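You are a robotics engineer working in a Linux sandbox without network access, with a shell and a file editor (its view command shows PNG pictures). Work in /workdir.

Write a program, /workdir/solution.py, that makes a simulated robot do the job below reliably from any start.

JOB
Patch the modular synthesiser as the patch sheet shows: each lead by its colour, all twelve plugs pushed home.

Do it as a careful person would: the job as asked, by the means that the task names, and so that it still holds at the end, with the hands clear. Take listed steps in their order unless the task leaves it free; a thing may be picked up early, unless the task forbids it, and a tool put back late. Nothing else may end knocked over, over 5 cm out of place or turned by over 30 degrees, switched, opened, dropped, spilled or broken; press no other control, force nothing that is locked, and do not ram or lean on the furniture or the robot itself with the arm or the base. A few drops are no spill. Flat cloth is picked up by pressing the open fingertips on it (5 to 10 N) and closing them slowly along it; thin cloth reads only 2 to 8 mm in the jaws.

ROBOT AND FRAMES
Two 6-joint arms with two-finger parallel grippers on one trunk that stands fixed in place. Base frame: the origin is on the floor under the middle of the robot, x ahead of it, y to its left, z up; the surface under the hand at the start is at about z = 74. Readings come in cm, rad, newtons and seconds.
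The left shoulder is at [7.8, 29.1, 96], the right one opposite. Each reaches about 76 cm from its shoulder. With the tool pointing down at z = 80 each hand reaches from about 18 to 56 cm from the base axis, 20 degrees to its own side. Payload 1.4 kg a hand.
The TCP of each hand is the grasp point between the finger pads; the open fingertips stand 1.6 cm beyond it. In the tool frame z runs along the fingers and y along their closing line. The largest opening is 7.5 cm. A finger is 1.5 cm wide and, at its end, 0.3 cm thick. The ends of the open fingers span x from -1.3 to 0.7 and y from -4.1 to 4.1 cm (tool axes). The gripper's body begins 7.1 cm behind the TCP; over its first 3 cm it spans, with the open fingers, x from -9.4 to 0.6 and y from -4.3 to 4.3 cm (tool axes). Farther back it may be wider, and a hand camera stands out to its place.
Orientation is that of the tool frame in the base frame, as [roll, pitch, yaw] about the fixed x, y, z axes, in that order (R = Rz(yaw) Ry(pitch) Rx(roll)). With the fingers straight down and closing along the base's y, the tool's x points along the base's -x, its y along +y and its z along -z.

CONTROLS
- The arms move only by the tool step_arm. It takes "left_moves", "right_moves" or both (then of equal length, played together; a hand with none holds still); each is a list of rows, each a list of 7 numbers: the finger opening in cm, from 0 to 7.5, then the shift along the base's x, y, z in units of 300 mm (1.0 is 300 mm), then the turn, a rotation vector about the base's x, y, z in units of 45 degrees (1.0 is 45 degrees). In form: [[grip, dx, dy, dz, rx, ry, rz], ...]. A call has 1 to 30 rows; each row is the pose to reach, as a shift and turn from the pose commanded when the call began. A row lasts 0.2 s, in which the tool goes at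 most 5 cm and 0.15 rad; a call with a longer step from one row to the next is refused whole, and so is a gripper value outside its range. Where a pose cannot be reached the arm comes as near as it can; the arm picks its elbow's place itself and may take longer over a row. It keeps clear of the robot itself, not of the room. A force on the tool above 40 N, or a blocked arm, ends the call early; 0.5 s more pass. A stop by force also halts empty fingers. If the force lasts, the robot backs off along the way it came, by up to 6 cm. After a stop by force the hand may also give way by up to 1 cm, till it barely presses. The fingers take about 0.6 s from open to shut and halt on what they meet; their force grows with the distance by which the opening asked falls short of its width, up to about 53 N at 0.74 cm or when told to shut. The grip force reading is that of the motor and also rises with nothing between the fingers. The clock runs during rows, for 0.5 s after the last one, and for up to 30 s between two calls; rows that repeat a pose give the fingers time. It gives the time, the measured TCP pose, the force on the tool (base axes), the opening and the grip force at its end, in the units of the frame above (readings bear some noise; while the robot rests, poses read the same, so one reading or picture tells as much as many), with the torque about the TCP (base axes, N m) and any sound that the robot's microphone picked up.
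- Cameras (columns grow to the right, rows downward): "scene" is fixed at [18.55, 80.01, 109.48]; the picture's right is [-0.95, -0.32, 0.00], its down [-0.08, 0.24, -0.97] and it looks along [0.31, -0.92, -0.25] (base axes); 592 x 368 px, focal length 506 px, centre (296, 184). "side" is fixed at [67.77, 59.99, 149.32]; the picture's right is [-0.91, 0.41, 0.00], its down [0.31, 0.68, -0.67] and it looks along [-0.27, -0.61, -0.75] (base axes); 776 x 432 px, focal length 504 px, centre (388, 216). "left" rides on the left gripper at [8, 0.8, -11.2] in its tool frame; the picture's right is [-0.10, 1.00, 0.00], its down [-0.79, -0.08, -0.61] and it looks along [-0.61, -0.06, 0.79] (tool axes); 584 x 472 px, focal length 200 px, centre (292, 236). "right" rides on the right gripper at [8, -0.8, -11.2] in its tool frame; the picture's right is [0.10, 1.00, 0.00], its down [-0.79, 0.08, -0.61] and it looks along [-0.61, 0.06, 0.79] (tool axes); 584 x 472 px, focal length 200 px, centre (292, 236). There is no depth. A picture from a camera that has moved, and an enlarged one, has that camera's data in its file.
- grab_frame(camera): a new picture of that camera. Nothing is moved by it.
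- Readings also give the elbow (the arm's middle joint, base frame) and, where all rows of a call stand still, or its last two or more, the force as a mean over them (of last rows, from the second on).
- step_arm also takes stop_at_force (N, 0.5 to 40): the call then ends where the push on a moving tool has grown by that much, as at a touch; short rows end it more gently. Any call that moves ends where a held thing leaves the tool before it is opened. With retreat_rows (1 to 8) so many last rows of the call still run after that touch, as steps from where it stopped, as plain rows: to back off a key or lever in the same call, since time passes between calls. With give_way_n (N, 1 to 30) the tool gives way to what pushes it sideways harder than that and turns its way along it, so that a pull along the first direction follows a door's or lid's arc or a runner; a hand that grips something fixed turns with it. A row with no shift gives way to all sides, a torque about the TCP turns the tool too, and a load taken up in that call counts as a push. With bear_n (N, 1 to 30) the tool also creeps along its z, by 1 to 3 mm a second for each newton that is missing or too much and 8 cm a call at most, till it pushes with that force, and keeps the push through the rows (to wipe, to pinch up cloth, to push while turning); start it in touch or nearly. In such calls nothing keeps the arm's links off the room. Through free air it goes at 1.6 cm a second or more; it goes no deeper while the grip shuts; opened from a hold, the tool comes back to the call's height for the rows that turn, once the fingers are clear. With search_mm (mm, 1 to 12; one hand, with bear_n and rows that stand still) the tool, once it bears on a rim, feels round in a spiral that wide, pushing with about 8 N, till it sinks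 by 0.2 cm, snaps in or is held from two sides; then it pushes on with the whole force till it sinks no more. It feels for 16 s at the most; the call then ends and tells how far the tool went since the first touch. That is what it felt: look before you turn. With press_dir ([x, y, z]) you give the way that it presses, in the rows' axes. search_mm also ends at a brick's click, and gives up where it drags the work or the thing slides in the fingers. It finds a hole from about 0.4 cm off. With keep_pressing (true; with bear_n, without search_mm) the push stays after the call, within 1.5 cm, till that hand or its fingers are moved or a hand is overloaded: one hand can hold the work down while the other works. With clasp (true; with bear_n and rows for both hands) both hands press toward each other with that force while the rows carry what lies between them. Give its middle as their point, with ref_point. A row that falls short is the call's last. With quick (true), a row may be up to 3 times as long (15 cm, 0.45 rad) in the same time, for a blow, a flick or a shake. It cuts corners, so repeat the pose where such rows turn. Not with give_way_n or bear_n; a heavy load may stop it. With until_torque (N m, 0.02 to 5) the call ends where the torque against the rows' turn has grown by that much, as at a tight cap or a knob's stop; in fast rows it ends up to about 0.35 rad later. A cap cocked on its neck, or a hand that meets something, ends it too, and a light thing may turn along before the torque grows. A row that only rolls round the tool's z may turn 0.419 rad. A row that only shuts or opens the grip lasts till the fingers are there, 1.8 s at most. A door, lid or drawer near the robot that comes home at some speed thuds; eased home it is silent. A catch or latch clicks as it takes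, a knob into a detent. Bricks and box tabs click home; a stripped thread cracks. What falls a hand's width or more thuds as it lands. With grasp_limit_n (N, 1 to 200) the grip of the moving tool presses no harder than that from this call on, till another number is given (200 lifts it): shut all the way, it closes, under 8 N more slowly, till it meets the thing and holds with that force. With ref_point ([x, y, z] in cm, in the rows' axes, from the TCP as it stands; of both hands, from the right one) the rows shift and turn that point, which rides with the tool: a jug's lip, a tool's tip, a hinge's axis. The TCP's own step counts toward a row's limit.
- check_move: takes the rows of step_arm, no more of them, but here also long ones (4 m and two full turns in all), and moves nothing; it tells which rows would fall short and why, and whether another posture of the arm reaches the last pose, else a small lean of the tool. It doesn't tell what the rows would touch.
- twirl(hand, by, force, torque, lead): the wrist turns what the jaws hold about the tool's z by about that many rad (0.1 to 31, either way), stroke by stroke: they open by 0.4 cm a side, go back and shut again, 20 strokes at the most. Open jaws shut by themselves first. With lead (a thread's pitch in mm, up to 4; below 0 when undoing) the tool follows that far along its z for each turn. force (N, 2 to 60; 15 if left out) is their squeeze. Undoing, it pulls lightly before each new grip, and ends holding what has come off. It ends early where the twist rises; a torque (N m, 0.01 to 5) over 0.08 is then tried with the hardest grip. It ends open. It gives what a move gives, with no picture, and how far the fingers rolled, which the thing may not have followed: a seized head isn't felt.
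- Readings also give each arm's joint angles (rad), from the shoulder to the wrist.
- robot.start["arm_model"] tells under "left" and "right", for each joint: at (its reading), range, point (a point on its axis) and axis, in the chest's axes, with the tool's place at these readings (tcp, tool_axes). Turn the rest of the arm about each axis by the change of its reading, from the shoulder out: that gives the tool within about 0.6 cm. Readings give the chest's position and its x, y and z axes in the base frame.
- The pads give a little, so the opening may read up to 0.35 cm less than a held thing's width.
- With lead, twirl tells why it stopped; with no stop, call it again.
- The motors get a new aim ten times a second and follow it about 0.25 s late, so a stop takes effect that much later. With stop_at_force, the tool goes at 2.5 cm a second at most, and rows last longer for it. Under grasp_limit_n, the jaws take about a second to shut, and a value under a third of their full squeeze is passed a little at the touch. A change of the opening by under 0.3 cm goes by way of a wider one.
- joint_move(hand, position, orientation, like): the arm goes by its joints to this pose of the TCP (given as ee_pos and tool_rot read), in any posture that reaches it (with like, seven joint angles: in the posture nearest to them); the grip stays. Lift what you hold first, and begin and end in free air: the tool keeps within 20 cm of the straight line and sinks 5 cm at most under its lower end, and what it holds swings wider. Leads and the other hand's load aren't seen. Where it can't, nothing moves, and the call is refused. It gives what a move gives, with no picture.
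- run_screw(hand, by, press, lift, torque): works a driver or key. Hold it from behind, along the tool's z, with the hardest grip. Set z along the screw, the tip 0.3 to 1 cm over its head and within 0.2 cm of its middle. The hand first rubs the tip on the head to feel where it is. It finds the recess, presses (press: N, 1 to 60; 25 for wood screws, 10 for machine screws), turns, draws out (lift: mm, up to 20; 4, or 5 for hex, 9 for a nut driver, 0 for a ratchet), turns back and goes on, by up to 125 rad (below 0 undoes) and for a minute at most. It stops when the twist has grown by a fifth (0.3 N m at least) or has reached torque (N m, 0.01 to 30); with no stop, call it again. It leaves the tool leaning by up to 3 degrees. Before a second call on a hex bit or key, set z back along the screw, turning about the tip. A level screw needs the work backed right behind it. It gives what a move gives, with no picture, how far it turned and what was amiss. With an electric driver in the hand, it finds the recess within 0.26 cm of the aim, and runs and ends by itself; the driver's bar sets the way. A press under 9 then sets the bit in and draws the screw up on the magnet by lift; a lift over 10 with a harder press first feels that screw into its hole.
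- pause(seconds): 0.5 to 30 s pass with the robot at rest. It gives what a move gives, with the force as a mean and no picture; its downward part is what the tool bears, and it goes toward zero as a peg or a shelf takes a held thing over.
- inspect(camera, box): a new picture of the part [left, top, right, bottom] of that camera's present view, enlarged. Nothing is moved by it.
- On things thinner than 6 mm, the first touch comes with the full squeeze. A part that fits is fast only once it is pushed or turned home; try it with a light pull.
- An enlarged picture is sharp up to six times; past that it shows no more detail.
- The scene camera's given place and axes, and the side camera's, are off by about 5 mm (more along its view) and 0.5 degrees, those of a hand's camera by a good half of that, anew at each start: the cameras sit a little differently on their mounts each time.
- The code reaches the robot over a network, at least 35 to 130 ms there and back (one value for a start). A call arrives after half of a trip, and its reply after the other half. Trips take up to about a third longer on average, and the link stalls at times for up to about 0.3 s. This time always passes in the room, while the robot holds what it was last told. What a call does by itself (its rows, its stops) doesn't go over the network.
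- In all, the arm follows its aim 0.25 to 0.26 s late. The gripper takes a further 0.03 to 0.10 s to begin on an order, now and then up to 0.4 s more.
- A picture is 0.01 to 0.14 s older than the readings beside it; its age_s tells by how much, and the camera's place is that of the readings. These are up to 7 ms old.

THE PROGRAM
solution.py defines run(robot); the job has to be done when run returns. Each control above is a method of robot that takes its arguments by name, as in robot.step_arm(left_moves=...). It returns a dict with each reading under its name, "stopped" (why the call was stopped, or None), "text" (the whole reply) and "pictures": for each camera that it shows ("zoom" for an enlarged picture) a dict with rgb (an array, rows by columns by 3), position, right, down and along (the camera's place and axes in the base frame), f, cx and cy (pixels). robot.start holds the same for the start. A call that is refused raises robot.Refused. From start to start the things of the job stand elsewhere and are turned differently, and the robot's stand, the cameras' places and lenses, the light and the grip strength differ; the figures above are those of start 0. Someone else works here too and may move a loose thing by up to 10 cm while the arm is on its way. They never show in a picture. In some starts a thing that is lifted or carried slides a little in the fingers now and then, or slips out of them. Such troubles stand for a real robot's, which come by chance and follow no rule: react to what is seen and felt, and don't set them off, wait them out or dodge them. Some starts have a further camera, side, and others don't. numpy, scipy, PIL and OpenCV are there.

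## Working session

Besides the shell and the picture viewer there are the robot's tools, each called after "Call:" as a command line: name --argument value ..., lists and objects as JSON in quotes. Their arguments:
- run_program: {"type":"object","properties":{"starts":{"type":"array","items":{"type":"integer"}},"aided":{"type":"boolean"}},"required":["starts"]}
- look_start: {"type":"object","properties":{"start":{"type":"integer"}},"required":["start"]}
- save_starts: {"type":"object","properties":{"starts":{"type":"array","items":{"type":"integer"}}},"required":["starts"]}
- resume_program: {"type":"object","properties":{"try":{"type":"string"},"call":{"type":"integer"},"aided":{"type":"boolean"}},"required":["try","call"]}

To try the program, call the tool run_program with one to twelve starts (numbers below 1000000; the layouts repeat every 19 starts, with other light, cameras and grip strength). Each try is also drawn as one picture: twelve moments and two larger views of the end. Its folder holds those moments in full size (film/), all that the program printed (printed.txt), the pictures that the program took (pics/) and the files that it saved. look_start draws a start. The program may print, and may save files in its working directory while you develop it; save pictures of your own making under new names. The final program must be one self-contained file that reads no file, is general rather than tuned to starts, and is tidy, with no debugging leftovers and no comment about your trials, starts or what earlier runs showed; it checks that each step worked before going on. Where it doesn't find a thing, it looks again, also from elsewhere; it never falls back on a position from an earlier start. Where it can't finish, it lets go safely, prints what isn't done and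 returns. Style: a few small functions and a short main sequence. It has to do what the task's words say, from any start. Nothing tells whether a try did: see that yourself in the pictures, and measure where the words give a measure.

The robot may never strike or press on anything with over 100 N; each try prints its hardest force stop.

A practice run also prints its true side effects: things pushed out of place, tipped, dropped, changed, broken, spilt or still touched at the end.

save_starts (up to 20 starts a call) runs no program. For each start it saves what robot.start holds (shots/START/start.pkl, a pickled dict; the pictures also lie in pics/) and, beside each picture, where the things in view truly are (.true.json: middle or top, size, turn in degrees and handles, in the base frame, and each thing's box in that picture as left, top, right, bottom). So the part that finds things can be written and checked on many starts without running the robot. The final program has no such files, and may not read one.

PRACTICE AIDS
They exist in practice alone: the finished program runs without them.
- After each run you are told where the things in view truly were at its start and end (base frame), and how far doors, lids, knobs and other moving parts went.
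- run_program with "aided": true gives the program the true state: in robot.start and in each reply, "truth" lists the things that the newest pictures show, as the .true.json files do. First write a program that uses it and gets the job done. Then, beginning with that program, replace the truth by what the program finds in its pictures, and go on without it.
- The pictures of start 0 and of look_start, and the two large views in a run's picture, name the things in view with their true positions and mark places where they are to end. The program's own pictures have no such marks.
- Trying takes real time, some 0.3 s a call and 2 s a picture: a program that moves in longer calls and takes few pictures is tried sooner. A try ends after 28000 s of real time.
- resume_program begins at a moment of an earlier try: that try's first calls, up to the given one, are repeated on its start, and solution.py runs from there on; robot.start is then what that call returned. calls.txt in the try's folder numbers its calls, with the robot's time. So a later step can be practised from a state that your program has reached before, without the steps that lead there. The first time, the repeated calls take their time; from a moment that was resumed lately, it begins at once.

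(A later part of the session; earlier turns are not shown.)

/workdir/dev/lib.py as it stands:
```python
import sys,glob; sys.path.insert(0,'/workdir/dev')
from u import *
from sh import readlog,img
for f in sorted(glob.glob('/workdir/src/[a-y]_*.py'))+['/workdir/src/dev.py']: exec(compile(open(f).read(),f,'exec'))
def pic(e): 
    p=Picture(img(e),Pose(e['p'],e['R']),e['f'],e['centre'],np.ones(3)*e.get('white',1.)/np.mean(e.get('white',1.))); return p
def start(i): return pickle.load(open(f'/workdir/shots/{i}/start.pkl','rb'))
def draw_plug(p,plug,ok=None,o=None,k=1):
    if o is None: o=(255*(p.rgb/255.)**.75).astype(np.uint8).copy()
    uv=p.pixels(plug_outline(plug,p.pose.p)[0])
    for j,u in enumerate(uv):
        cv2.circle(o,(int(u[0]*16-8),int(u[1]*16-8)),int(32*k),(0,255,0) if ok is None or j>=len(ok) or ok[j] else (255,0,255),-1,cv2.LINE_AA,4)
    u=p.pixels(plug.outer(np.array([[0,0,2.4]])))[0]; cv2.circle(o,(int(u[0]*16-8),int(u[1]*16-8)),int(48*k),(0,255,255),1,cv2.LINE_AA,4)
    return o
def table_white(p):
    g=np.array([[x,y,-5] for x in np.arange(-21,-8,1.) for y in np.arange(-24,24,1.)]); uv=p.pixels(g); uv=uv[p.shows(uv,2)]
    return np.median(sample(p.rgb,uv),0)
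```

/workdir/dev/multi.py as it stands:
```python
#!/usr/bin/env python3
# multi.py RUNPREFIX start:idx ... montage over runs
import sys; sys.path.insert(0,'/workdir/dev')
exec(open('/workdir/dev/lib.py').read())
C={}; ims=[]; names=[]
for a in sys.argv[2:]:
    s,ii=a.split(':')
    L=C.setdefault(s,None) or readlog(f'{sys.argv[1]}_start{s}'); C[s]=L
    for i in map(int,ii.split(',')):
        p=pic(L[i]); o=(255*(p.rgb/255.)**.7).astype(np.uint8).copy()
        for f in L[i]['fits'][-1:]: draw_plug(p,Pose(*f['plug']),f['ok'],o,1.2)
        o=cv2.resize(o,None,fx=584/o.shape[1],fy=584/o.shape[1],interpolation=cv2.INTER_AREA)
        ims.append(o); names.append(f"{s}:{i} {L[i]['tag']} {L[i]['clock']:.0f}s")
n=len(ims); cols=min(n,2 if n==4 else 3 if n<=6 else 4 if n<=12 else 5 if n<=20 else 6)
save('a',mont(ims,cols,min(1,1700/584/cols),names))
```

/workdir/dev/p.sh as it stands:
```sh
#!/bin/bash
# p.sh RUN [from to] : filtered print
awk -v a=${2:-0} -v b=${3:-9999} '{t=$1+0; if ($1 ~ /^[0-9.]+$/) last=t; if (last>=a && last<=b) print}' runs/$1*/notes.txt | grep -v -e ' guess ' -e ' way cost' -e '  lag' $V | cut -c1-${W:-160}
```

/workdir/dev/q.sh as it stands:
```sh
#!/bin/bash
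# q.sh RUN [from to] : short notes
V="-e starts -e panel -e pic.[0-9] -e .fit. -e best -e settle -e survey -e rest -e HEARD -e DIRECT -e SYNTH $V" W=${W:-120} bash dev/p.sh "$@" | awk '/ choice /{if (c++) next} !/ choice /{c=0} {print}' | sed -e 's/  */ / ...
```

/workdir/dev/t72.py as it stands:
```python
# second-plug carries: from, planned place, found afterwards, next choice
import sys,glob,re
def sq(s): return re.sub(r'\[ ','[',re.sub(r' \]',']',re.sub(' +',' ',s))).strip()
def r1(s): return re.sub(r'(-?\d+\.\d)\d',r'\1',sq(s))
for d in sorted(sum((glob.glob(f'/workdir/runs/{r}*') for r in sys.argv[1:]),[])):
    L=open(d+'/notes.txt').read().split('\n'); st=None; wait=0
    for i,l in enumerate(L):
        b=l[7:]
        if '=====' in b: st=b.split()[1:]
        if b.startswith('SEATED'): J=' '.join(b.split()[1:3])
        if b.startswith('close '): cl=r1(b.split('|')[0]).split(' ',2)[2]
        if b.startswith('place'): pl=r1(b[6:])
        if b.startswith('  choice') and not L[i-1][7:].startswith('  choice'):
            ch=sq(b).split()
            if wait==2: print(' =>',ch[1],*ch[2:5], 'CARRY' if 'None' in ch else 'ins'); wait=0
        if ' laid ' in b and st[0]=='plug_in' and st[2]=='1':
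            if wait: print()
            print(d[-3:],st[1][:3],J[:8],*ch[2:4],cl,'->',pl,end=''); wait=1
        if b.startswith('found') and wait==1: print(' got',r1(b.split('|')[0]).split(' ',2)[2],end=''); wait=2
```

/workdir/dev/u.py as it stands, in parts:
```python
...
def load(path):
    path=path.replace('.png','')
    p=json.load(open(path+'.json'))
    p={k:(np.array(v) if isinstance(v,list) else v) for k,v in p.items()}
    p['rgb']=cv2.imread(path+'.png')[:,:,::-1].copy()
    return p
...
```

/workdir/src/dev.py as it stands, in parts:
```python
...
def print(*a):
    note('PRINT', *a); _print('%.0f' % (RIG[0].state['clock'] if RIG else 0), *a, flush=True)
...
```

```bash
cd /workdir; grep -h SYNTH runs/021_start110/notes.txt runs/021_start108/notes.txt; V="-e short -e way -e guess -e lag -e lying -e closeview" bash dev/q.sh 021_start110 0 300 | cut -c1-130 | head -90
```

```text
   8.6 SYNTH [ 56.88 -29.16  79.  ] 5.609661402169236
   7.3 SYNTH [66.09 19.22 79.  ] 48.659267679000294
 917.3 SYNTH [65.74 18.75 79.  ] 48.279678730525696
 8.6 ===== fetch orange 0
 14.0 found orange [15.04 34.92 -4.4] [0.1 0.99 -0.02]
 19.0 UNLOCATED
 21.2 UNLOCATED
 36.4 UNLOCATED
 39.1 UNLOCATED
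 39.1 ===== fetch orange 0
 45.0 found orange [14.07 33.98 -4.4] [0.09 1. -0.]
 49.7 found orange [11.55 8.11 -4.37] [-0.1 -1. 0.]
 49.7 found orange [14.17 34.28 -4.4] [0.11 0.99 -0.]
 49.7 place [-18. 7. -4.4] [-0.14 0.99 0.] 1.3
 49.7 place [-18. 7. -4.4] [-0.14 0.99 0.] 1.3
 49.7 place [-10. 9. -4.4] [0.07 1. 0.] 1.5
 49.7 place [-15. -17. -4.4] [-0.07 -1. -0.] 2.8
 49.7 place [-10. 9. -4.4] [0.07 1. 0.] 2.5
 49.7 place [-18. 7. -4.4] [-0.14 0.99 0.] 2.3
 49.7 place [-15. -17. -4.4] [-0.07 -1. -0.] 2.8
 49.7 place [-15. -17. -4.4] [-0.07 -1. -0.] 2.8
 49.7 choice 1.7 l phi142 tilt-1 skew45 e0.59 aside0.12 gap0.85 fault0.00 m3.3 None [14.17 34.28 -4.4]
 72.0 UNLOCATED
 76.1 PRINT orange: the orange plug isn't where it was seen
 83.2 ===== fetch orange 0
 88.6 found orange [14.09 34.1 -4.4] [0.11 0.99 -0.01]
 93.6 UNLOCATED
 95.2 UNLOCATED
 109.9 found orange [11.55 8.08 -4.35] [-0.09 -1. -0.]
 109.9 place [-15. -17. -4.4] [-0.07 -1. -0.] 2.8
 109.9 place [-10. 9. -4.4] [0.07 1. 0.] 2.5
 109.9 place [-18. 7. -4.4] [-0.14 0.99 0.] 2.3
 109.9 choice -2.6 NECK r phi105 tilt-21 skew3 e0.54 aside0.32 gap-0.06 fault0.06 m-1.8 None [11.55 8.08 -4.35]
 120.2 close orange [11.56 8.15 -4.4] [-0.1 -1. -0.]
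 129.7 width 0.0 [0.24 -0.01 -0.06]
 133.5 PRINT orange: the jaws didn't close on the plug alone
 133.5 ===== fetch orange 0
 138.6 found orange [13.76 31.09 -4.4] [-0.04 1. -0.]
 144.5 UNLOCATED
 147.1 UNLOCATED
 161.1 UNLOCATED
 162.8 UNLOCATED
 162.8 ===== plug_in orange 0
 168.5 found orange [11.6 28.75 -2.57] [-0.06 1. 0.01]
 173.9 found orange [14.7 4.93 -4.4] [0.03 -1. -0.]
 173.9 found orange [13.76 31.21 -4.4] [-0.03 1. -0.]
 173.9 place [-10. 9. -4.4] [0.07 1. 0.] 1.5
 173.9 place [-18. 7. -4.4] [-0.14 0.99 0.] 1.3
 173.9 place [-18. 7. -4.4] [-0.14 0.99 0.] 1.3
 173.9 place [-15. -17. -4.4] [-0.07 -1. -0.] 2.8
 173.9 place [-15. -17. -4.4] [-0.07 -1. -0.] 2.8
 173.9 place [-18. 7. -4.4] [-0.14 0.99 0.] 2.3
 173.9 place [-10. 9. -4.4] [0.07 1. 0.] 2.5
 173.9 place [-15. -17. -4.4] [-0.07 -1. -0.] 2.8
 173.9 place [-18. 7. -4.4] [-0.14 0.99 0.] 2.3
 173.9 choice 1.8 l phi139 tilt0 skew38 e0.61 aside0.01 gap1.24 fault0.01 m3.6 None [13.76 31.21 -4.4]
 190.8 PRINT orange: the orange plug isn't where it was seen
 190.8 ===== plug_in orange 0
 201.9 found orange [13.66 31.06 -4.4] [-0.04 1. 0.]
 206.6 UNLOCATED
 208.4 UNLOCATED
 222.9 found orange [14.74 4.89 -4.4] [0.04 -1. 0.]
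 222.9 place [-15. -17. -4.4] [-0.07 -1. -0.] 2.8
 222.9 place [-15. -17. -4.4] [-0.07 -1. -0.] 2.8
 222.9 place [-18. 7. -4.4] [-0.14 0.99 0.] 2.3
 222.9 choice 0.8 NECK r phi-83 tilt28 skew3 e0.37 aside0.38 gap0.69 fault0.00 m0.5 None [14.74 4.89 -4.4]
 229.2 close orange [14.65 4.86 -4.4] [0.04 -1. -0.]
 235.5 width 0.33 [-0.11 -0.15 0.02]
 238.1 place [-15. -17. -4.4] [-0.07 -1. -0.] 2.8
 259.9 ===== plug_in orange 0
 264.3 found orange [-14.48 9.13 -4.4] [0.05 1. 0.]
 264.3 found orange [-15.1 -17.06 -3.93] [-0.2 -0.93 -0.3]
 264.3 choice 7.6 r phi50 tilt0 skew0 e0.75 aside0.01 gap1.75 fault0.00 m6.4 AMP IN [-15.1 -17.06 -3.93]
 269.4 UNLOCATED
 271.1 UNLOCATED
 273.7 close orange [-15.58 -17.26 -3.65] [-0.2 -0.93 -0.31]
 277.5 width 1.09 [0.14 -0.03 -0.11]
 283.1 UNLOCATED
 285.5 UNLOCATED
 287.1 UNLOCATED
 287.1 PRINT orange: AMP IN isn't in view
 287.1 place [-18. -17. -4.4] [-0.14 -0.99 -0.] -6.4
```

```bash
cd /workdir; grep -h -e "panel " -e UNLOC -e survey -e SYNTH runs/021_start110/notes.txt | head -30 | sed 's/  */ /g' | cut -c1-130; python3 dev/multi.py 021 110:0,1,2,3,4,5
```

```text
 8.6 panel 223 498 108 216 doubt 6.8 [ 0.15 0.24 -0.53] [ 0.53 0.99 -0.85]
 8.6 SYNTH [ 56.88 -29.16 79. ] 5.609661402169236
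 8.6 survey right [-16. 0. 26.] ['6.4', '9.7'] [-21.01 2.87 26.15]
 14.0 panel 112 306 78 153 doubt 20.2 [-1.33 -0.04 -1.14] [-0.17 0.23 0.63]
 14.0 survey right [ 2. 0. 26.] ['2.1', '10.1'] [-1.75 -1.8 26.69]
 19.0 panel 52 310 55 184 doubt 4.3 [-0.25 1.54 -0.38] [ 0.87 -0.09 -0.52]
 19.0 UNLOCATED
 19.0 survey right [ 1.6 0. 26. ] ['-0.5', '10.4'] [ 3.03 -5.67 25.19]
 21.2 panel 43 244 52 163 doubt 4.8 [0.91 0.2 0.03] [ 0.37 -0.24 -0.75]
 21.2 UNLOCATED
 29.0 panel 215 498 104 215 doubt 6.9 [ 0.09 0.22 -0.05] [ 0.09 -0.1 -0.74]
 29.0 survey right [ 1.28 0. 26. ] ['1.3', '10.3'] [-0.17 -0.16 24.62]
 36.4 panel 38 283 35 164 doubt 4.7 [-2.75 0.97 0.3 ] [ 0.56 1.21 -0.43]
 36.4 UNLOCATED
 36.4 survey right [ 1.02 0. 26. ] ['-0.1', '10.6'] [-1.94 2.17 28.04]
 39.1 panel 42 286 35 158 doubt 4.5 [-2.93 2.62 -0.14] [ 1.21 1.18 -0.46]
 39.1 UNLOCATED
 39.1 survey right [-19.22 1.83 25.55] ['8.3', '9.9'] [-20.95 1.28 29.12]
 45.0 panel 163 383 97 178 doubt 1.7 [0.56 0.52 0.33] [ 0.11 -0.09 -0. ]
 45.0 survey right [ 0.8 -3.74 26.13] ['1.3', '10.3'] [-2.22 0.8 24.25]
 49.7 panel 182 263 102 145 doubt 4.9 [ 0.46 -0.13 -0.08] [ 0.18 -0.45 -0.23]
 49.7 survey left [-14. 17.14 24. ] ['11.2'] [-14.63 17.94 24.06]
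 67.4 panel 148 429 75 150 doubt 31.2 [2.39 0.55 0.06] [ 1.12 0.36 -0.97]
 72.0 UNLOCATED
 73.9 panel 163 444 87 210 doubt 4.6 [ 0.22 0.74 -0.61] [-0.27 -0.62 0.08]
 83.2 panel 223 498 106 215 doubt 6.9 [ 0.09 0.21 -0.06] [ 0.06 -0.11 -0.74]
 83.2 survey right [-16.93 -6.18 25.99] ['3.1', '9.7'] [-19.32 -7.86 25.61]
 88.6 panel 155 321 69 144 doubt 1.4 [ 1.7 0.03 -0.13] [ 0.25 -0.81 -0.27]
 88.6 survey right [ 3.14 -2.22 24.48] ['-1.0', '10.8'] [ 1.84 0.53 25.26]
 93.6 panel 45 262 44 167 doubt 2.9 [ 1.8 1.45 -0.28] [ 0.59 -0.91 -0.52]
```

View /workdir/view/a.png

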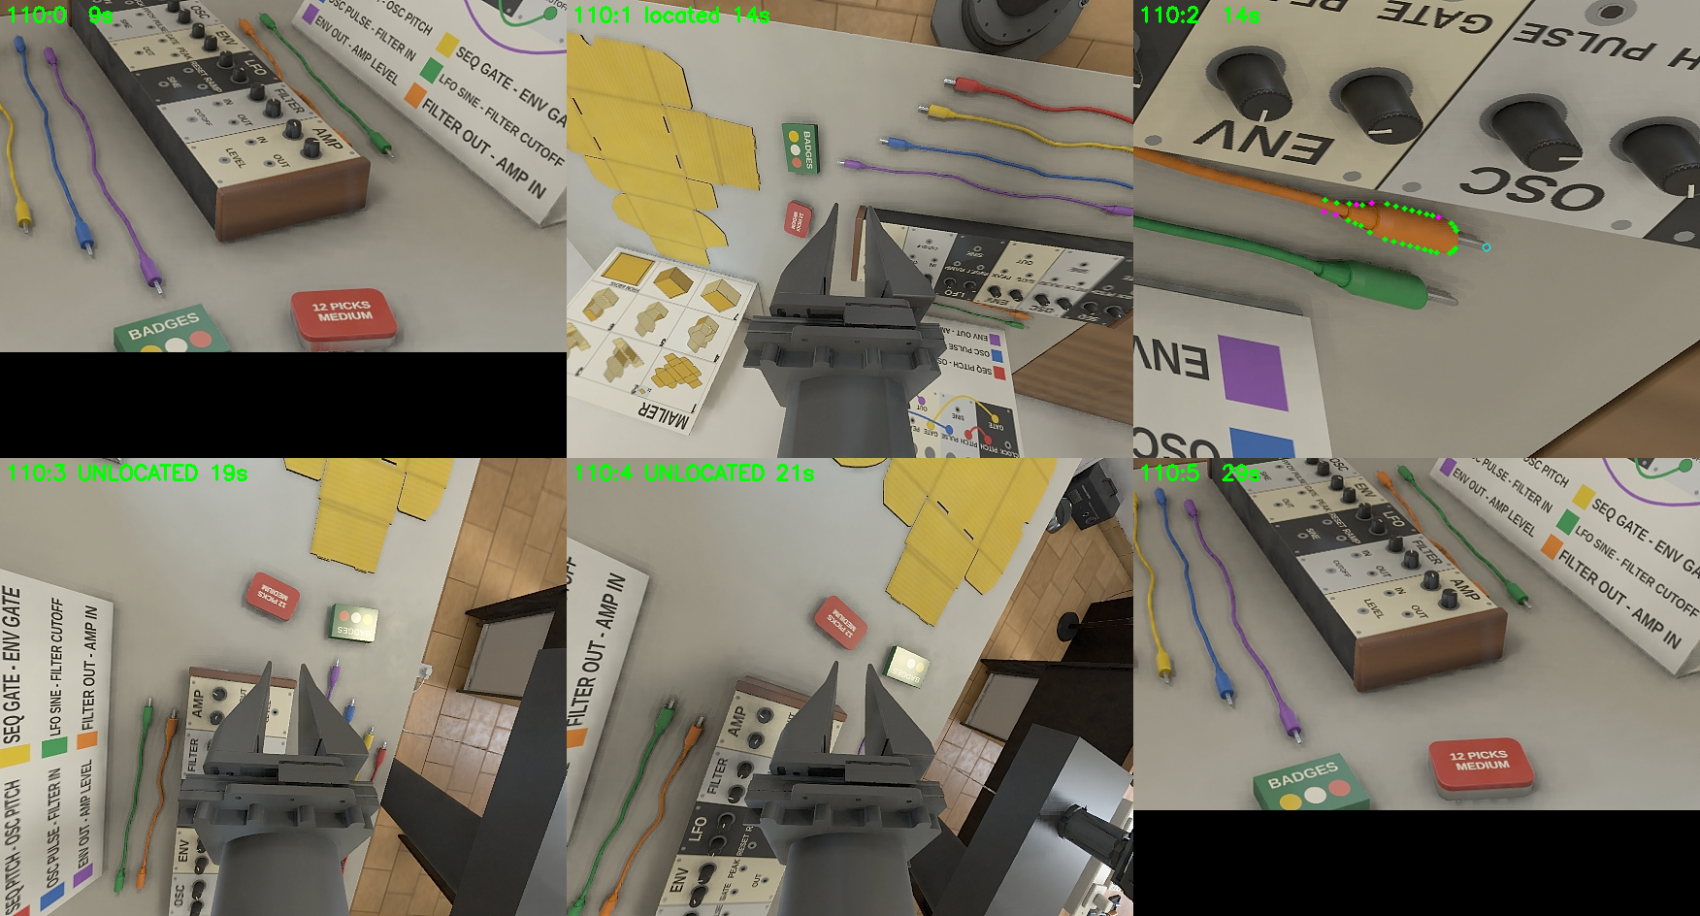

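```bash
cd /workdir; for d in runs/021_* runs/020_*; do echo -n "${d: -3}:"; grep -m1 -B3 SYNTH $d/notes.txt | grep "panel " | awk '{printf " %s/%s %s/%s;",$3,$4,$5,$6}'; echo; done | paste - - - ; ls shots | wc -l; ls shots | tr '\n' ' '
```

```text
107: 434/504 187/236;	108: 183/498 93/224;	109: 367/504 187/236;
110: 223/498 108/216;	111: 407/504 167/236;	112: 440/504 171/236;
113: 416/504 204/236;	114: 54/416 20/200; 370/504 202/236;	115: 416/504 192/236;
116: 68/420 24/236; 382/398 135/183;	133: 35/420 14/236; 362/504 197/236;	135: 381/504 157/236;
100: 402/504 211/236;	101: 424/504 197/236;	102: 434/504 191/236;
103: 376/504 158/236;	104: 413/504 201/236;	105: 425/504 185/236;
106: 430/504 214/236;	t95: 408/504 190/236;	t96: 438/504 160/236;
t97: 420/504 196/236;	t98: 410/504 199/236;	t99: 397/504 180/236;
19
0 1 10 11 12 13 14 15 16 17 18 2 3 4 5 6 7 8 9 
```

```bash
cd /workdir; python3 dev/takes.py 021 | grep -v -e "^08" -e "^10" | grep -v -e "idth 1.[01]" | sed -e 's/fault0.0. //' | cut -c1-200; python3 dev/t72.py 021 | grep -v -e ^108 -e ^110
```

```text
07 163.6 #38 r phi59 tilt0 skew0 e0.60 aside0.00 gap0.83 m6.3 AMP IN [-13.11 -18.08 -4.4] p [0.17 0.09 0.1] [-0.41 0.24 -0.79] => idth 0.01 [-0.44 0.37 -1.07]
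07 221.2 #54 r phi51 tilt0 skew0 e0.75 aside0.01 gap0.71 m6.5 FILTER OUT [-10.96 -6.26 -3.23] p [0.17 0.1 -1.56] [0.22 0.06 -1.44] => width 0.01 [0.15 0.28 -1.28]
09 45.1 #8 PIN l phi138 tilt6 skew22 e0.49 aside-0.08 gap0.78 m1.6 [12.88 19.31 -4.4] Upp [-0.18 0.05 -0.03] [0.18 -0.06 0.07] => width 0.21 [0.26 -0.06 0.18]
09 357.0 #76 OSC PITCH l phi58 tilt0 skew0 e0.75 aside-0.00 gap2.19 m5.7 p [-0.12 0.17 -0.4] [-0.11 -0.05 -0.03] => width 0.0 [-0.09 -0.08 0.02]
09 710.5 #168 LFO SINE r phi61 tilt0 skew0 e0.75 aside0.00 gap2.19 m5.8 p [-0.09 -0.11 -0.07] [-0.05 -0.1 -0.23] => dth 0.01 [-0.04 -0.13 -0.11]
11 626.5 #146 r phi68 tilt-23 skew0 e0.26 aside0.29 gap0.71 m3.2 FILTER CUTOFF [-13.51 -18.14 -4.4] pp [0. -0.09 -0.03] [-0.67 -0.33 -1.39] => idth 0.0 [-0.41 -0.37 -0.87]
11 748.3 #173 r phi67 tilt-18 skew0 e0.35 aside0.23 gap0.90 m4.1 FILTER CUTOFF [-16. -17.11 -4.4] p [-0.11 -0.16 -0.04] [-0.76 -0.37 -1.44] => idth 0.03 [-0.6 -0.43 -1.06]
11 838.7 #190 r phi140 tilt0 skew-7 e0.59 aside0.01 gap0.92 m4.5 [-9.64 1.43 -4.4] Upp [0.01 0.04 -0.2] [-0.35 0.33 -1.08] => width 0.0 [-0.34 0.33 -1.05]
13 630.2 #131 OSC PULSE r phi68 tilt0 skew0 e0.75 aside0.00 gap1.16 m2.7 Upp [0.12 -0.05 0.04] [0.09 0.15 0.03] => width 0.04 [0.06 0.1 0.1]
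13 740.1 #160 r phi59 tilt0 skew0 e0.60 aside-0.03 gap0.80 m6.2 FILTER CUTOFF [-12.69 -18.72 -4.4] p [-0.17 0.12 -0.02] [-0.42 -0.26 -1.12] => idth 0.0 [-0.38 -0.23 -1.16]
13 759.9 #167 r phi59 tilt0 skew0 e0.60 aside0.05 gap0.82 m6.2 FILTER CUTOFF [-12.86 -18.82 -4.4] p [0.21 0.09 -0.06] [-0.53 -0.01 -1.19] => width 0.0 [-0.51 0.07 -1.21]
14 54.6 #10 PIN r phi130 tilt-12 skew-14 e0.45 aside0.35 gap0.30 m0.2 [11.32 -18.75 -4.4] pp [-0.42 0.06 -0.41] [-0.97 0.42 -0.03] => width 0.0 [-0.22 0.51 0.42]
14 108.8 #19 PIN r phi131 tilt-15 skew-17 e0.52 aside0.17 gap0.46 m0.9 [11.79 -19.01 -4.4] pUpp [-0.27 -0.05 -0.51] [-0.56 0.63 0.12] => width 0.0 [-0.24 0.58 0.37]
14 145.9 #29 NECK l phi116 tilt14 skew-4 e0.42 aside-0.40 gap0.16 m-0.3 [11.05 7.97 -4.39] p [-0.24 0. 0.21] [-0.33 -0.01 -0.88] => width 0.0 [0.14 0.28 -0.02]
14 175.4 #37 NECK l phi120 tilt17 skew-2 e0.45 aside-0.25 gap0.66 m2.2 [12.61 8.28 -4.4] p [-0.09 -0.03 -0.03] [0.25 -0.16 0.] => width 0.56 [0.41 -0.17 0.13]
15 160.2 #37 r phi59 tilt0 skew0 e0.59 aside-0.02 gap0.83 m6.2 AMP IN [-14.53 -19.96 -4.39] p [-0.39 -0. -0.41] [-0.93 -0.25 -1.63] => width 0.0 [-1.1 -0.03 -1.7]
33 38.3 #8 NECK l phi130 tilt16 skew-7 e0.63 aside-0.40 gap-0.14 fault0.12 [10.83 7.65 -4.37] p [-0.44 0.19 -0.22] [-0.83 -0.12 -0.78] => idth 0.0 [-0.08 -0.21 -0.06]
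33 63.9 #15 l phi120 tilt14 skew21 e0.35 aside-0.17 gap0.73 m2.5 [14.39 7.68 -4.4] p STOP [-0.27 0. -0.1] => idth 0.02 [-0.56 0.08 -0.91]
33 284.2 #69 NECK r phi73 tilt-2 skew-4 e0.60 aside-0.18 gap0.86 m3.5 [-9.08 -27.04 -3.94] pp [-0.13 0.13 -0.2] [-0.02 -0.11 -0.29] => width 0.02 [-0. -0.1 -0.14]
35 439.3 #121 l phi140 tilt0 skew0 e0.59 aside-0.02 gap0.85 m4.7 [-9.55 8.4 -4.4] Upp  => plug isn't where it was seen
109 pur ENV OUT l phi117 [-10.6 -21.1 -4.1] [-0.9 -0.1 -0.3] -> [-18.1 21.1 -4.4] [-0.6 0.7 0.] 3.2 got [-16.0 20.0 -4.3] [0.0 1. 0.] => 7.5 l phi58 tilt0 ins
109 gre OSC PITC r phi121 [-2.2 -4.8 0.5] [-0.4 -0.8 -0.0] -> [-18.1 -2. -4.4] [-0.6 0.7 0.] 3.9 got [-15.6 -2.6 -4.4] [-0.9 -0.3 -0.] => 3.1 r phi90 tilt-1 CARRY
109 gre OSC PITC r phi90 [-15.7 -2.5 -4.4] [-0.9 -0.3 -0.] -> [-18.1 -19. -4.4] [-0.6 -0.7 0.] 4.5 got [-13.2 -12.3 -4.4] [-0.3 -0.9 -0.] => 5.7 r phi68 tilt-12 ins
111 ora FILTER O l phi113 [-13.7 -18.3 -4.3] [-0.8 0.4 -0.3] -> [-15. -12.2 -4.4] [-0.9 -0.3 0.] -12.8 got [-15.9 -12.4 -3.7] [-0.8 0.4 -0.3] => 6.5 l phi68 tilt-15 ins
111 blu OSC PULS l phi-53 [-12.9 -17.0 -4.3] [-0.5 -0.8 -0.1] -> [-19.1 -7.3 -4.4] [-0.7 -0.6 0.] 2.7 got [-19.4 -7.7 -4.3] [-0.9 -0.2 -0.] => 6.5 l phi68 tilt0 ins
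111 gre FILTER C r phi141 [-9.5 1.4 -4.4] [-0.6 -0.7 -0.0] -> [-18.8 -17.6 -4.4] [-0.9 -0.4 0.] 2.5 got [-12.8 25.8 -4.4] [-0.1 0.9 -0.] => 5.9 l phi66 tilt1 ins
111 gre AMP LEVE l phi-43 [-16.0 -15.1 -4.3] [0.0 -1. 0.0] -> [-18.1 -19. -4.4] [-0.6 -0.7 0.] 3.1 got [-15. -15.7 -4.4] [0.2 -0.9 -0.] => 4.2 r phi66 tilt-14 ins
112 blu FILTER I r phi128 [-13.2 13.3 -4.0] [-0.7 0.5 -0.3] -> [-17.6 8.9 -4.4] [-0.7 0.7 0.] 4.3 got [-18.0 8.7 -4.4] [-0.9 0.3 -0.] => 3.2 r phi82 tilt0 CARRY
112 blu FILTER I r phi82 [-18.0 8.7 -4.4] [-0.9 0.3 -0.] -> [-17.6 8.9 -4.4] [-0.7 0.7 0.] 4.2 got [-17.9 9.0 -4.4] [-0.9 0.3 -0.] => 2.2 r phi68 tilt16 ins
112 gre FILTER C r phi93 [-7.1 3.4 -3.] [-0.5 -0.2 -0.7] -> [-18.1 -19. -4.4] [-0.6 -0.7 0.] 3.9 got [-14.4 -11.6 -4.4] [-0.4 -0.9 -0.] => 6.0 r phi68 tilt-12 ins
112 pur AMP LEVE r phi-68 [-9.8 12.7 -4.4] [-0.1 0.9 -0.] -> [-16.9 5.8 -4.4] [-0.5 0.8 0.] 4.2 got [-17.7 6.4 -4.4] [-0.8 0.5 0.] => 5.1 r phi68 tilt11 ins
113 ora AMP IN r phi92 [-7.6 -2.4 -2.8] [-0.6 -0.0 -0.7] -> [-12.9 -23.2 -4.4] [-0.3 -0.9 0.] 0.8 got [-12.7 -23.1 -4.4] [-0.4 -0.8 -0.] => 3.1 r phi98 tilt0 CARRY
113 gre FILTER C r phi68 [-9.7 5.4 -3.5] [-0.8 -0.1 -0.5] -> [-18.1 -2. -4.4] [-0.6 0.7 0.] 3.9 got [-17.0 -2.3 -4.3] [-0.9 -0.2 -0.3] => 7.7 r phi63 tilt-1 ins
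113 pur AMP LEVE r phi-55 [-8.9 11.7 -4.4] [-0.1 0.9 -0.0] -> [-16.9 5.8 -4.4] [-0.5 0.8 0.] 4.2 got [-17.2 6.2 -4.4] [-0.8 0.5 -0.] => 4.2 r phi68 tilt10 ins
114 pur AMP LEVE r phi-46 [-8.8 11.9 -4.4] [-0.2 0.9 0.0] -> [-16.9 5.8 -4.4] [-0.5 0.8 0.] 4.0 got [-17.0 6.3 -4.4] [-0.8 0.5 -0.] => 3.8 r phi68 tilt12 ins
115 blu FILTER I r phi-45 [-11.4 16.4 -4.3] [-0.5 0.8 -0.2] -> [-17.6 8.9 -4.4] [-0.4 0.9 0.] 3.8 got [-18.4 9.2 -4.4] [-0.9 0.3 -0.] => 4.1 r phi68 tilt14 ins
115 pur AMP LEVE r phi-41 [-8.4 11.9 -4.4] [-0.1 0.9 -0.0] -> [-16.9 5.8 -4.4] [-0.5 0.8 0.] 4.2 got [-17.6 6.5 -4.4] [-0.8 0.6 -0.] => 5.4 r phi68 tilt14 ins
133 ora FILTER O NECK l [-9.6 -27.4 -3.9] [-0.8 -0.4 -0.3] -> [-13.5 -18.5 -4.4] [-0.4 -0.9 0.] -1.2 got [-14.4 -18.4 -3.9] [-0.9 0.0 -0.2] => 4.3 r phi68 tilt0 ins
133 blu FILTER I l phi106 [-13.8 13.9 -4.3] [-0.7 0.6 -0.] -> [-17.6 8.9 -4.4] [-0.7 0.7 0.] 4.3 got [-17.9 8.9 -4.4] [-0.9 0.3 -0.2] => 5.8 l phi66 tilt0 ins
133 blu FILTER I l phi94 [-17.8 8.8 -4.4] [-0.9 0.3 -0.] -> [-17.6 8.9 -4.4] [-0.7 0.7 0.] 4.4 got [-17.8 9.3 -4.4] [-0.8 0.4 -0.] => 3.6 l phi68 tilt10 ins
133 pur AMP LEVE r phi-41 [-8.6 11.9 -4.4] [-0.1 0.9 0.] -> [-16.9 5.8 -4.4] [-0.5 0.8 0.] 4.0 got [-17.4 6.6 -4.4] [-0.8 0.6 -0.] => 5.2 r phi68 tilt12 ins
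135 gre LFO SINE l phi105 [-14.1 -20.9 -4.3] [-0.8 -0.4 -0.] -> [-18.1 5. -4.4] [-0.6 0.7 0.] 3.9 got [-18.0 4.3 -4.4] [-0.4 0.8 -0.] => 7.4 l phi60 tilt0 ins
135 pur ENV OUT l phi-89 [-12.4 -21.7 -4.4] [-0.5 -0.8 -0.] -> [-16.9 -19.8 -4.4] [-0.5 -0.8 0.] 3.7 got [-16.6 -19.7 -4.4] [-0.7 -0.6 -0.] => 3.6 l phi68 tilt-16 ins
```

```bash
cd /workdir; python3 dev/multi.py 021 107:36,38,39 113:158,161 115:35,38 111:144,147; python3 - <<'E'
import json,pickle,numpy as np
S=pickle.load(open('/workdir/dev/synths.pkl','rb'))
np.set_printoptions(precision=1,suppress=True)
names=set()
for i in range(19):
    T={}
    for cam in ('scene','side','left','right'):
        try:
            for t in json.load(open(f'/workdir/shots/{i}/pics/000_{cam}.true.json'))['things']: T[t['name']]=t
        except FileNotFoundError: pass
    names|=set(T)
print(names)
E
```

```text
{'purple plug', 'blue patch lead', 'purple patch lead', 'red patch lead', 'yellow plug', 'orange patch lead', 'blue plug', 'red plug', 'green plug', 'orange plug', 'green patch lead', 'yellow patch lead'}
```

View /workdir/view/a.png

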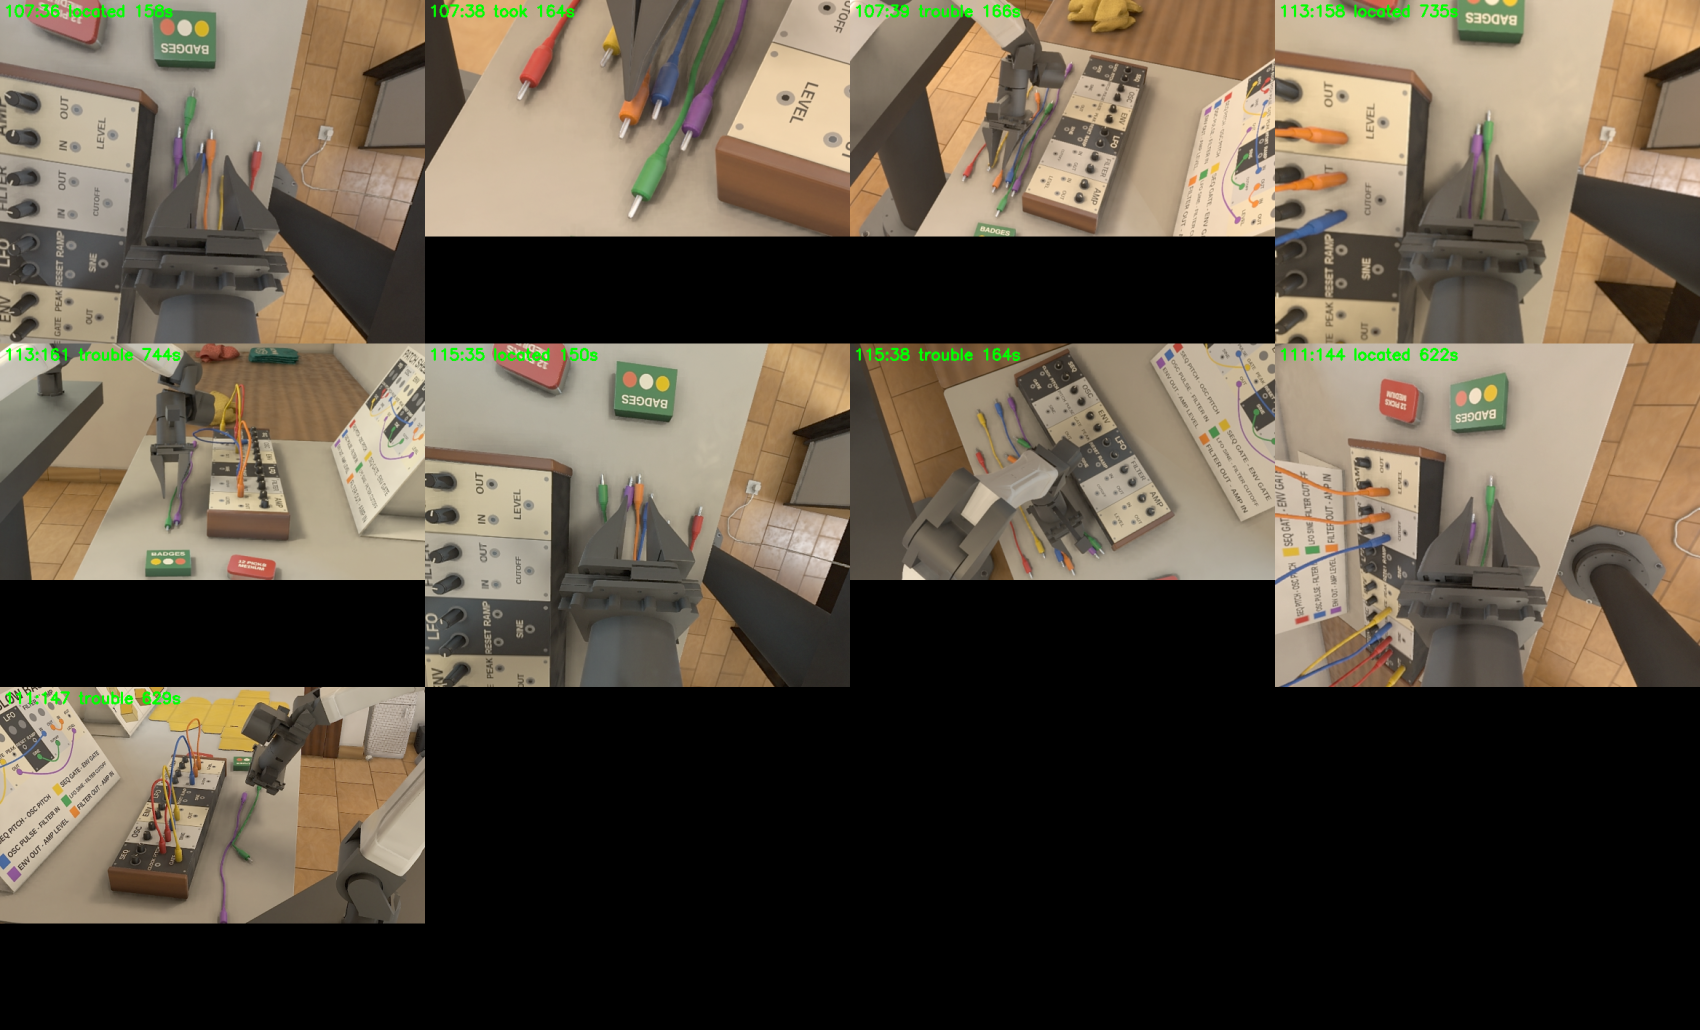

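```bash
cd /workdir; export V="-e short -e way -e guess -e lag -e lying -e closeview -e place -e UNLOC"; for a in "109 315 357" "109 672 711" "113 590 631"; do set -- $a; bash dev/q.sh 021_start$1 $2 $3 | cut -c1-125; awk -v a=$2 -v b=$3 '$1>=a && $1<=b && / pic /{printf "%s:%s ",$3,$5}' runs/021_start$1/notes.txt; echo; done
```

```text
 317.8 found red [-12.38 5.38 -3.67] [-0.69 -0.3 -0.65] | err [0.45 -0.24 -0.37] tilt 49/49
 317.8 choice 6.4 l phi49 tilt0 skew0 e0.75 aside0.00 gap1.20 fault0.00 m6.5 OSC PITCH [-12.38 5.38 -3.67]
 321.7 close red [-12.45 5.52 -3.33] [-0.59 -0.27 -0.76] | err [0.39 -0.11 -0.03] tilt 41/49
 327.4 width 0.98 [-0.14 0.13 -0.02]
 332.2 in hand red [-0.48 12.12 4.21] [0.07 0.07 -1.] | err [0.32 -0.2 0.01] tilt 6/30
 333.7 from side red [-0.04 12.24 3.6] [-0. -0. -1.] | err [0.26 -0.19 0.] tilt 0/34
 333.7 held phi 45 [-0.63 0.02 -1.08]
 333.7 lean 0 gap 1.01 (1.01)
 338.2 STOP  15 (left hand): the held thing left the tool; the commanded pose is now the measured one
 340.0 CYCLE 0 [-1.22 0.09 -0.7] [-2.35 0.41 -1.86]
 342.1 STOP  5 (left hand): blocked
 342.1 pushed [0.27 -0.12 -1.39] [-0.2, 1.0, -0.1] 0
 346.1 SEATED OSC PITCH red [0. 12.25 1.] [-0. -0. -1.] | err [0.44 -3.68 0.] tilt 0/1
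 346.1 AGAIN OSC PITCH l phi58 tilt0 skew0 e0.75 aside-0.00 gap2.19 fault0.00 m5.7
 357.0 width 0.0 [-0.09 -0.08 0.02]
66:real 67:real 68:real 69:real 70:took 71:real 72:real 73:real 74:left 75:real 76:took 
 676.2 close green [-7.03 4.5 -3.14] [-0.38 -0.25 -0.89] | err [0.45 0.06 -0.04] tilt 27/39
 681.3 width 1.07 [0.64 0.2 0.9]
 686.7 NOT SEEN in hand green [-3.4 -3.69 7.25] [-0.09 -0.04 -1.] | err [0.47 -0.27 -0.05] tilt 6/12
 688.4 from side green [-3.61 -3.69 3.21] [-0.01 -0.01 -1.] | err [0.36 -0.16 -1.09] tilt 1/12
 688.4 held phi 68 [-0.42 -0. -0.15]
 688.4 lean 0 gap 1.45 (1.45)
 696.0 CYCLE 0 [-0.08 -0.21 0.18] [-0.18 -0.03 -0.09]
 698.1 STOP  5 (right hand): blocked
 698.1 pushed [0.15 -0.06 0.35] [-0.2, -1.4, -0.1] 0
 702.1 SEATED LFO SINE green [-3.4 -3.5 1.] [-0. -0. -1.] | err [-0.84 0.07 0.4] tilt 0/90
 702.1 AGAIN LFO SINE r phi61 tilt0 skew0 e0.75 aside0.00 gap2.19 fault0.00 m5.8
 710.5 width 0.01 [-0.04 -0.13 -0.11]
159:real 160:real 161:real 162:took 163:real 164:real 165:real 166:left 167:real 168:took 
 591.5 in hand blue [-0.08 8.76 5.14] [-0.15 -0.01 -0.99] | err [0.01 0.83 -0.06] tilt 9/14
 594.2 from side blue [-0.19 8.66 3.26] [-0.01 -0.01 -1.] | err [-0.29 1.14 -0.04] tilt 1/22
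 594.2 held phi 77 [-0.19 -0. -1.5]
 594.2 lean 0 gap 1.23 (1.23)
 602.0 CYCLE 0 [0.14 0.11 1.04] [0.02 0.24 0.75]
 612.0 CYCLE 1 [0.48 0.27 1.04] [0.32 0.37 0.72]
 614.5 STOP  7 (right hand): blocked
 614.5 pushed [0.1 -0.05 1.4] [-1.5, -1.9, 0.1] 0
 618.7 SEATED OSC PULSE blue [0. 8.75 1.] [-0. -0. -1.] | err [0.38 0.52 0.] tilt 0/67
 618.7 AGAIN OSC PULSE r phi68 tilt0 skew0 e0.75 aside0.00 gap1.16 fault0.00 m2.7
 630.2 width 0.04 [0.06 0.1 0.1]
125:real 126:real 127:real 128:left 129:real 130:real 131:took 
```

```bash
cd /workdir; python3 dev/multi.py 021 109:69,70,72,73,161,162,164,165 113:123,124,126,127; export V="-e short -e way -e guess -e lag -e lying -e closeview -e place -e UNLOC"; bash dev/q.sh 021_start113 572 590 | cut -c1-125;  bash dev/q.sh 021_start109 665 675 | cut -c1-125
```

```text
 573.6 close blue [-12.26 15.23 -4.3] [-0.73 0.67 -0.1] | err [0.47 0.97 -0.1] tilt 84/72
 583.5 width 1.06 [0.41 0.05 -0.63]
 666.9 close green [-7.19 4.53 -2.83] [-0.63 -0.26 -0.73] | err [0.3 0.1 0.27] tilt 43/39
 666.9 choice 4.3 r phi68 tilt-6 skew0 e0.37 aside-0.40 gap0.48 fault0.00 m3.1 LFO SINE [-7.19 4.53 -2.83]
 669.7 close green [-7.16 4.32 -3.01] [-0.39 -0.23 -0.89] | err [0.33 -0.12 0.09] tilt 27/39
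 669.7 choice 7.0 r phi67 tilt-10 skew0 e0.63 aside0.13 gap0.70 fault0.00 m5.8 LFO SINE [-7.16 4.32 -3.01]
```

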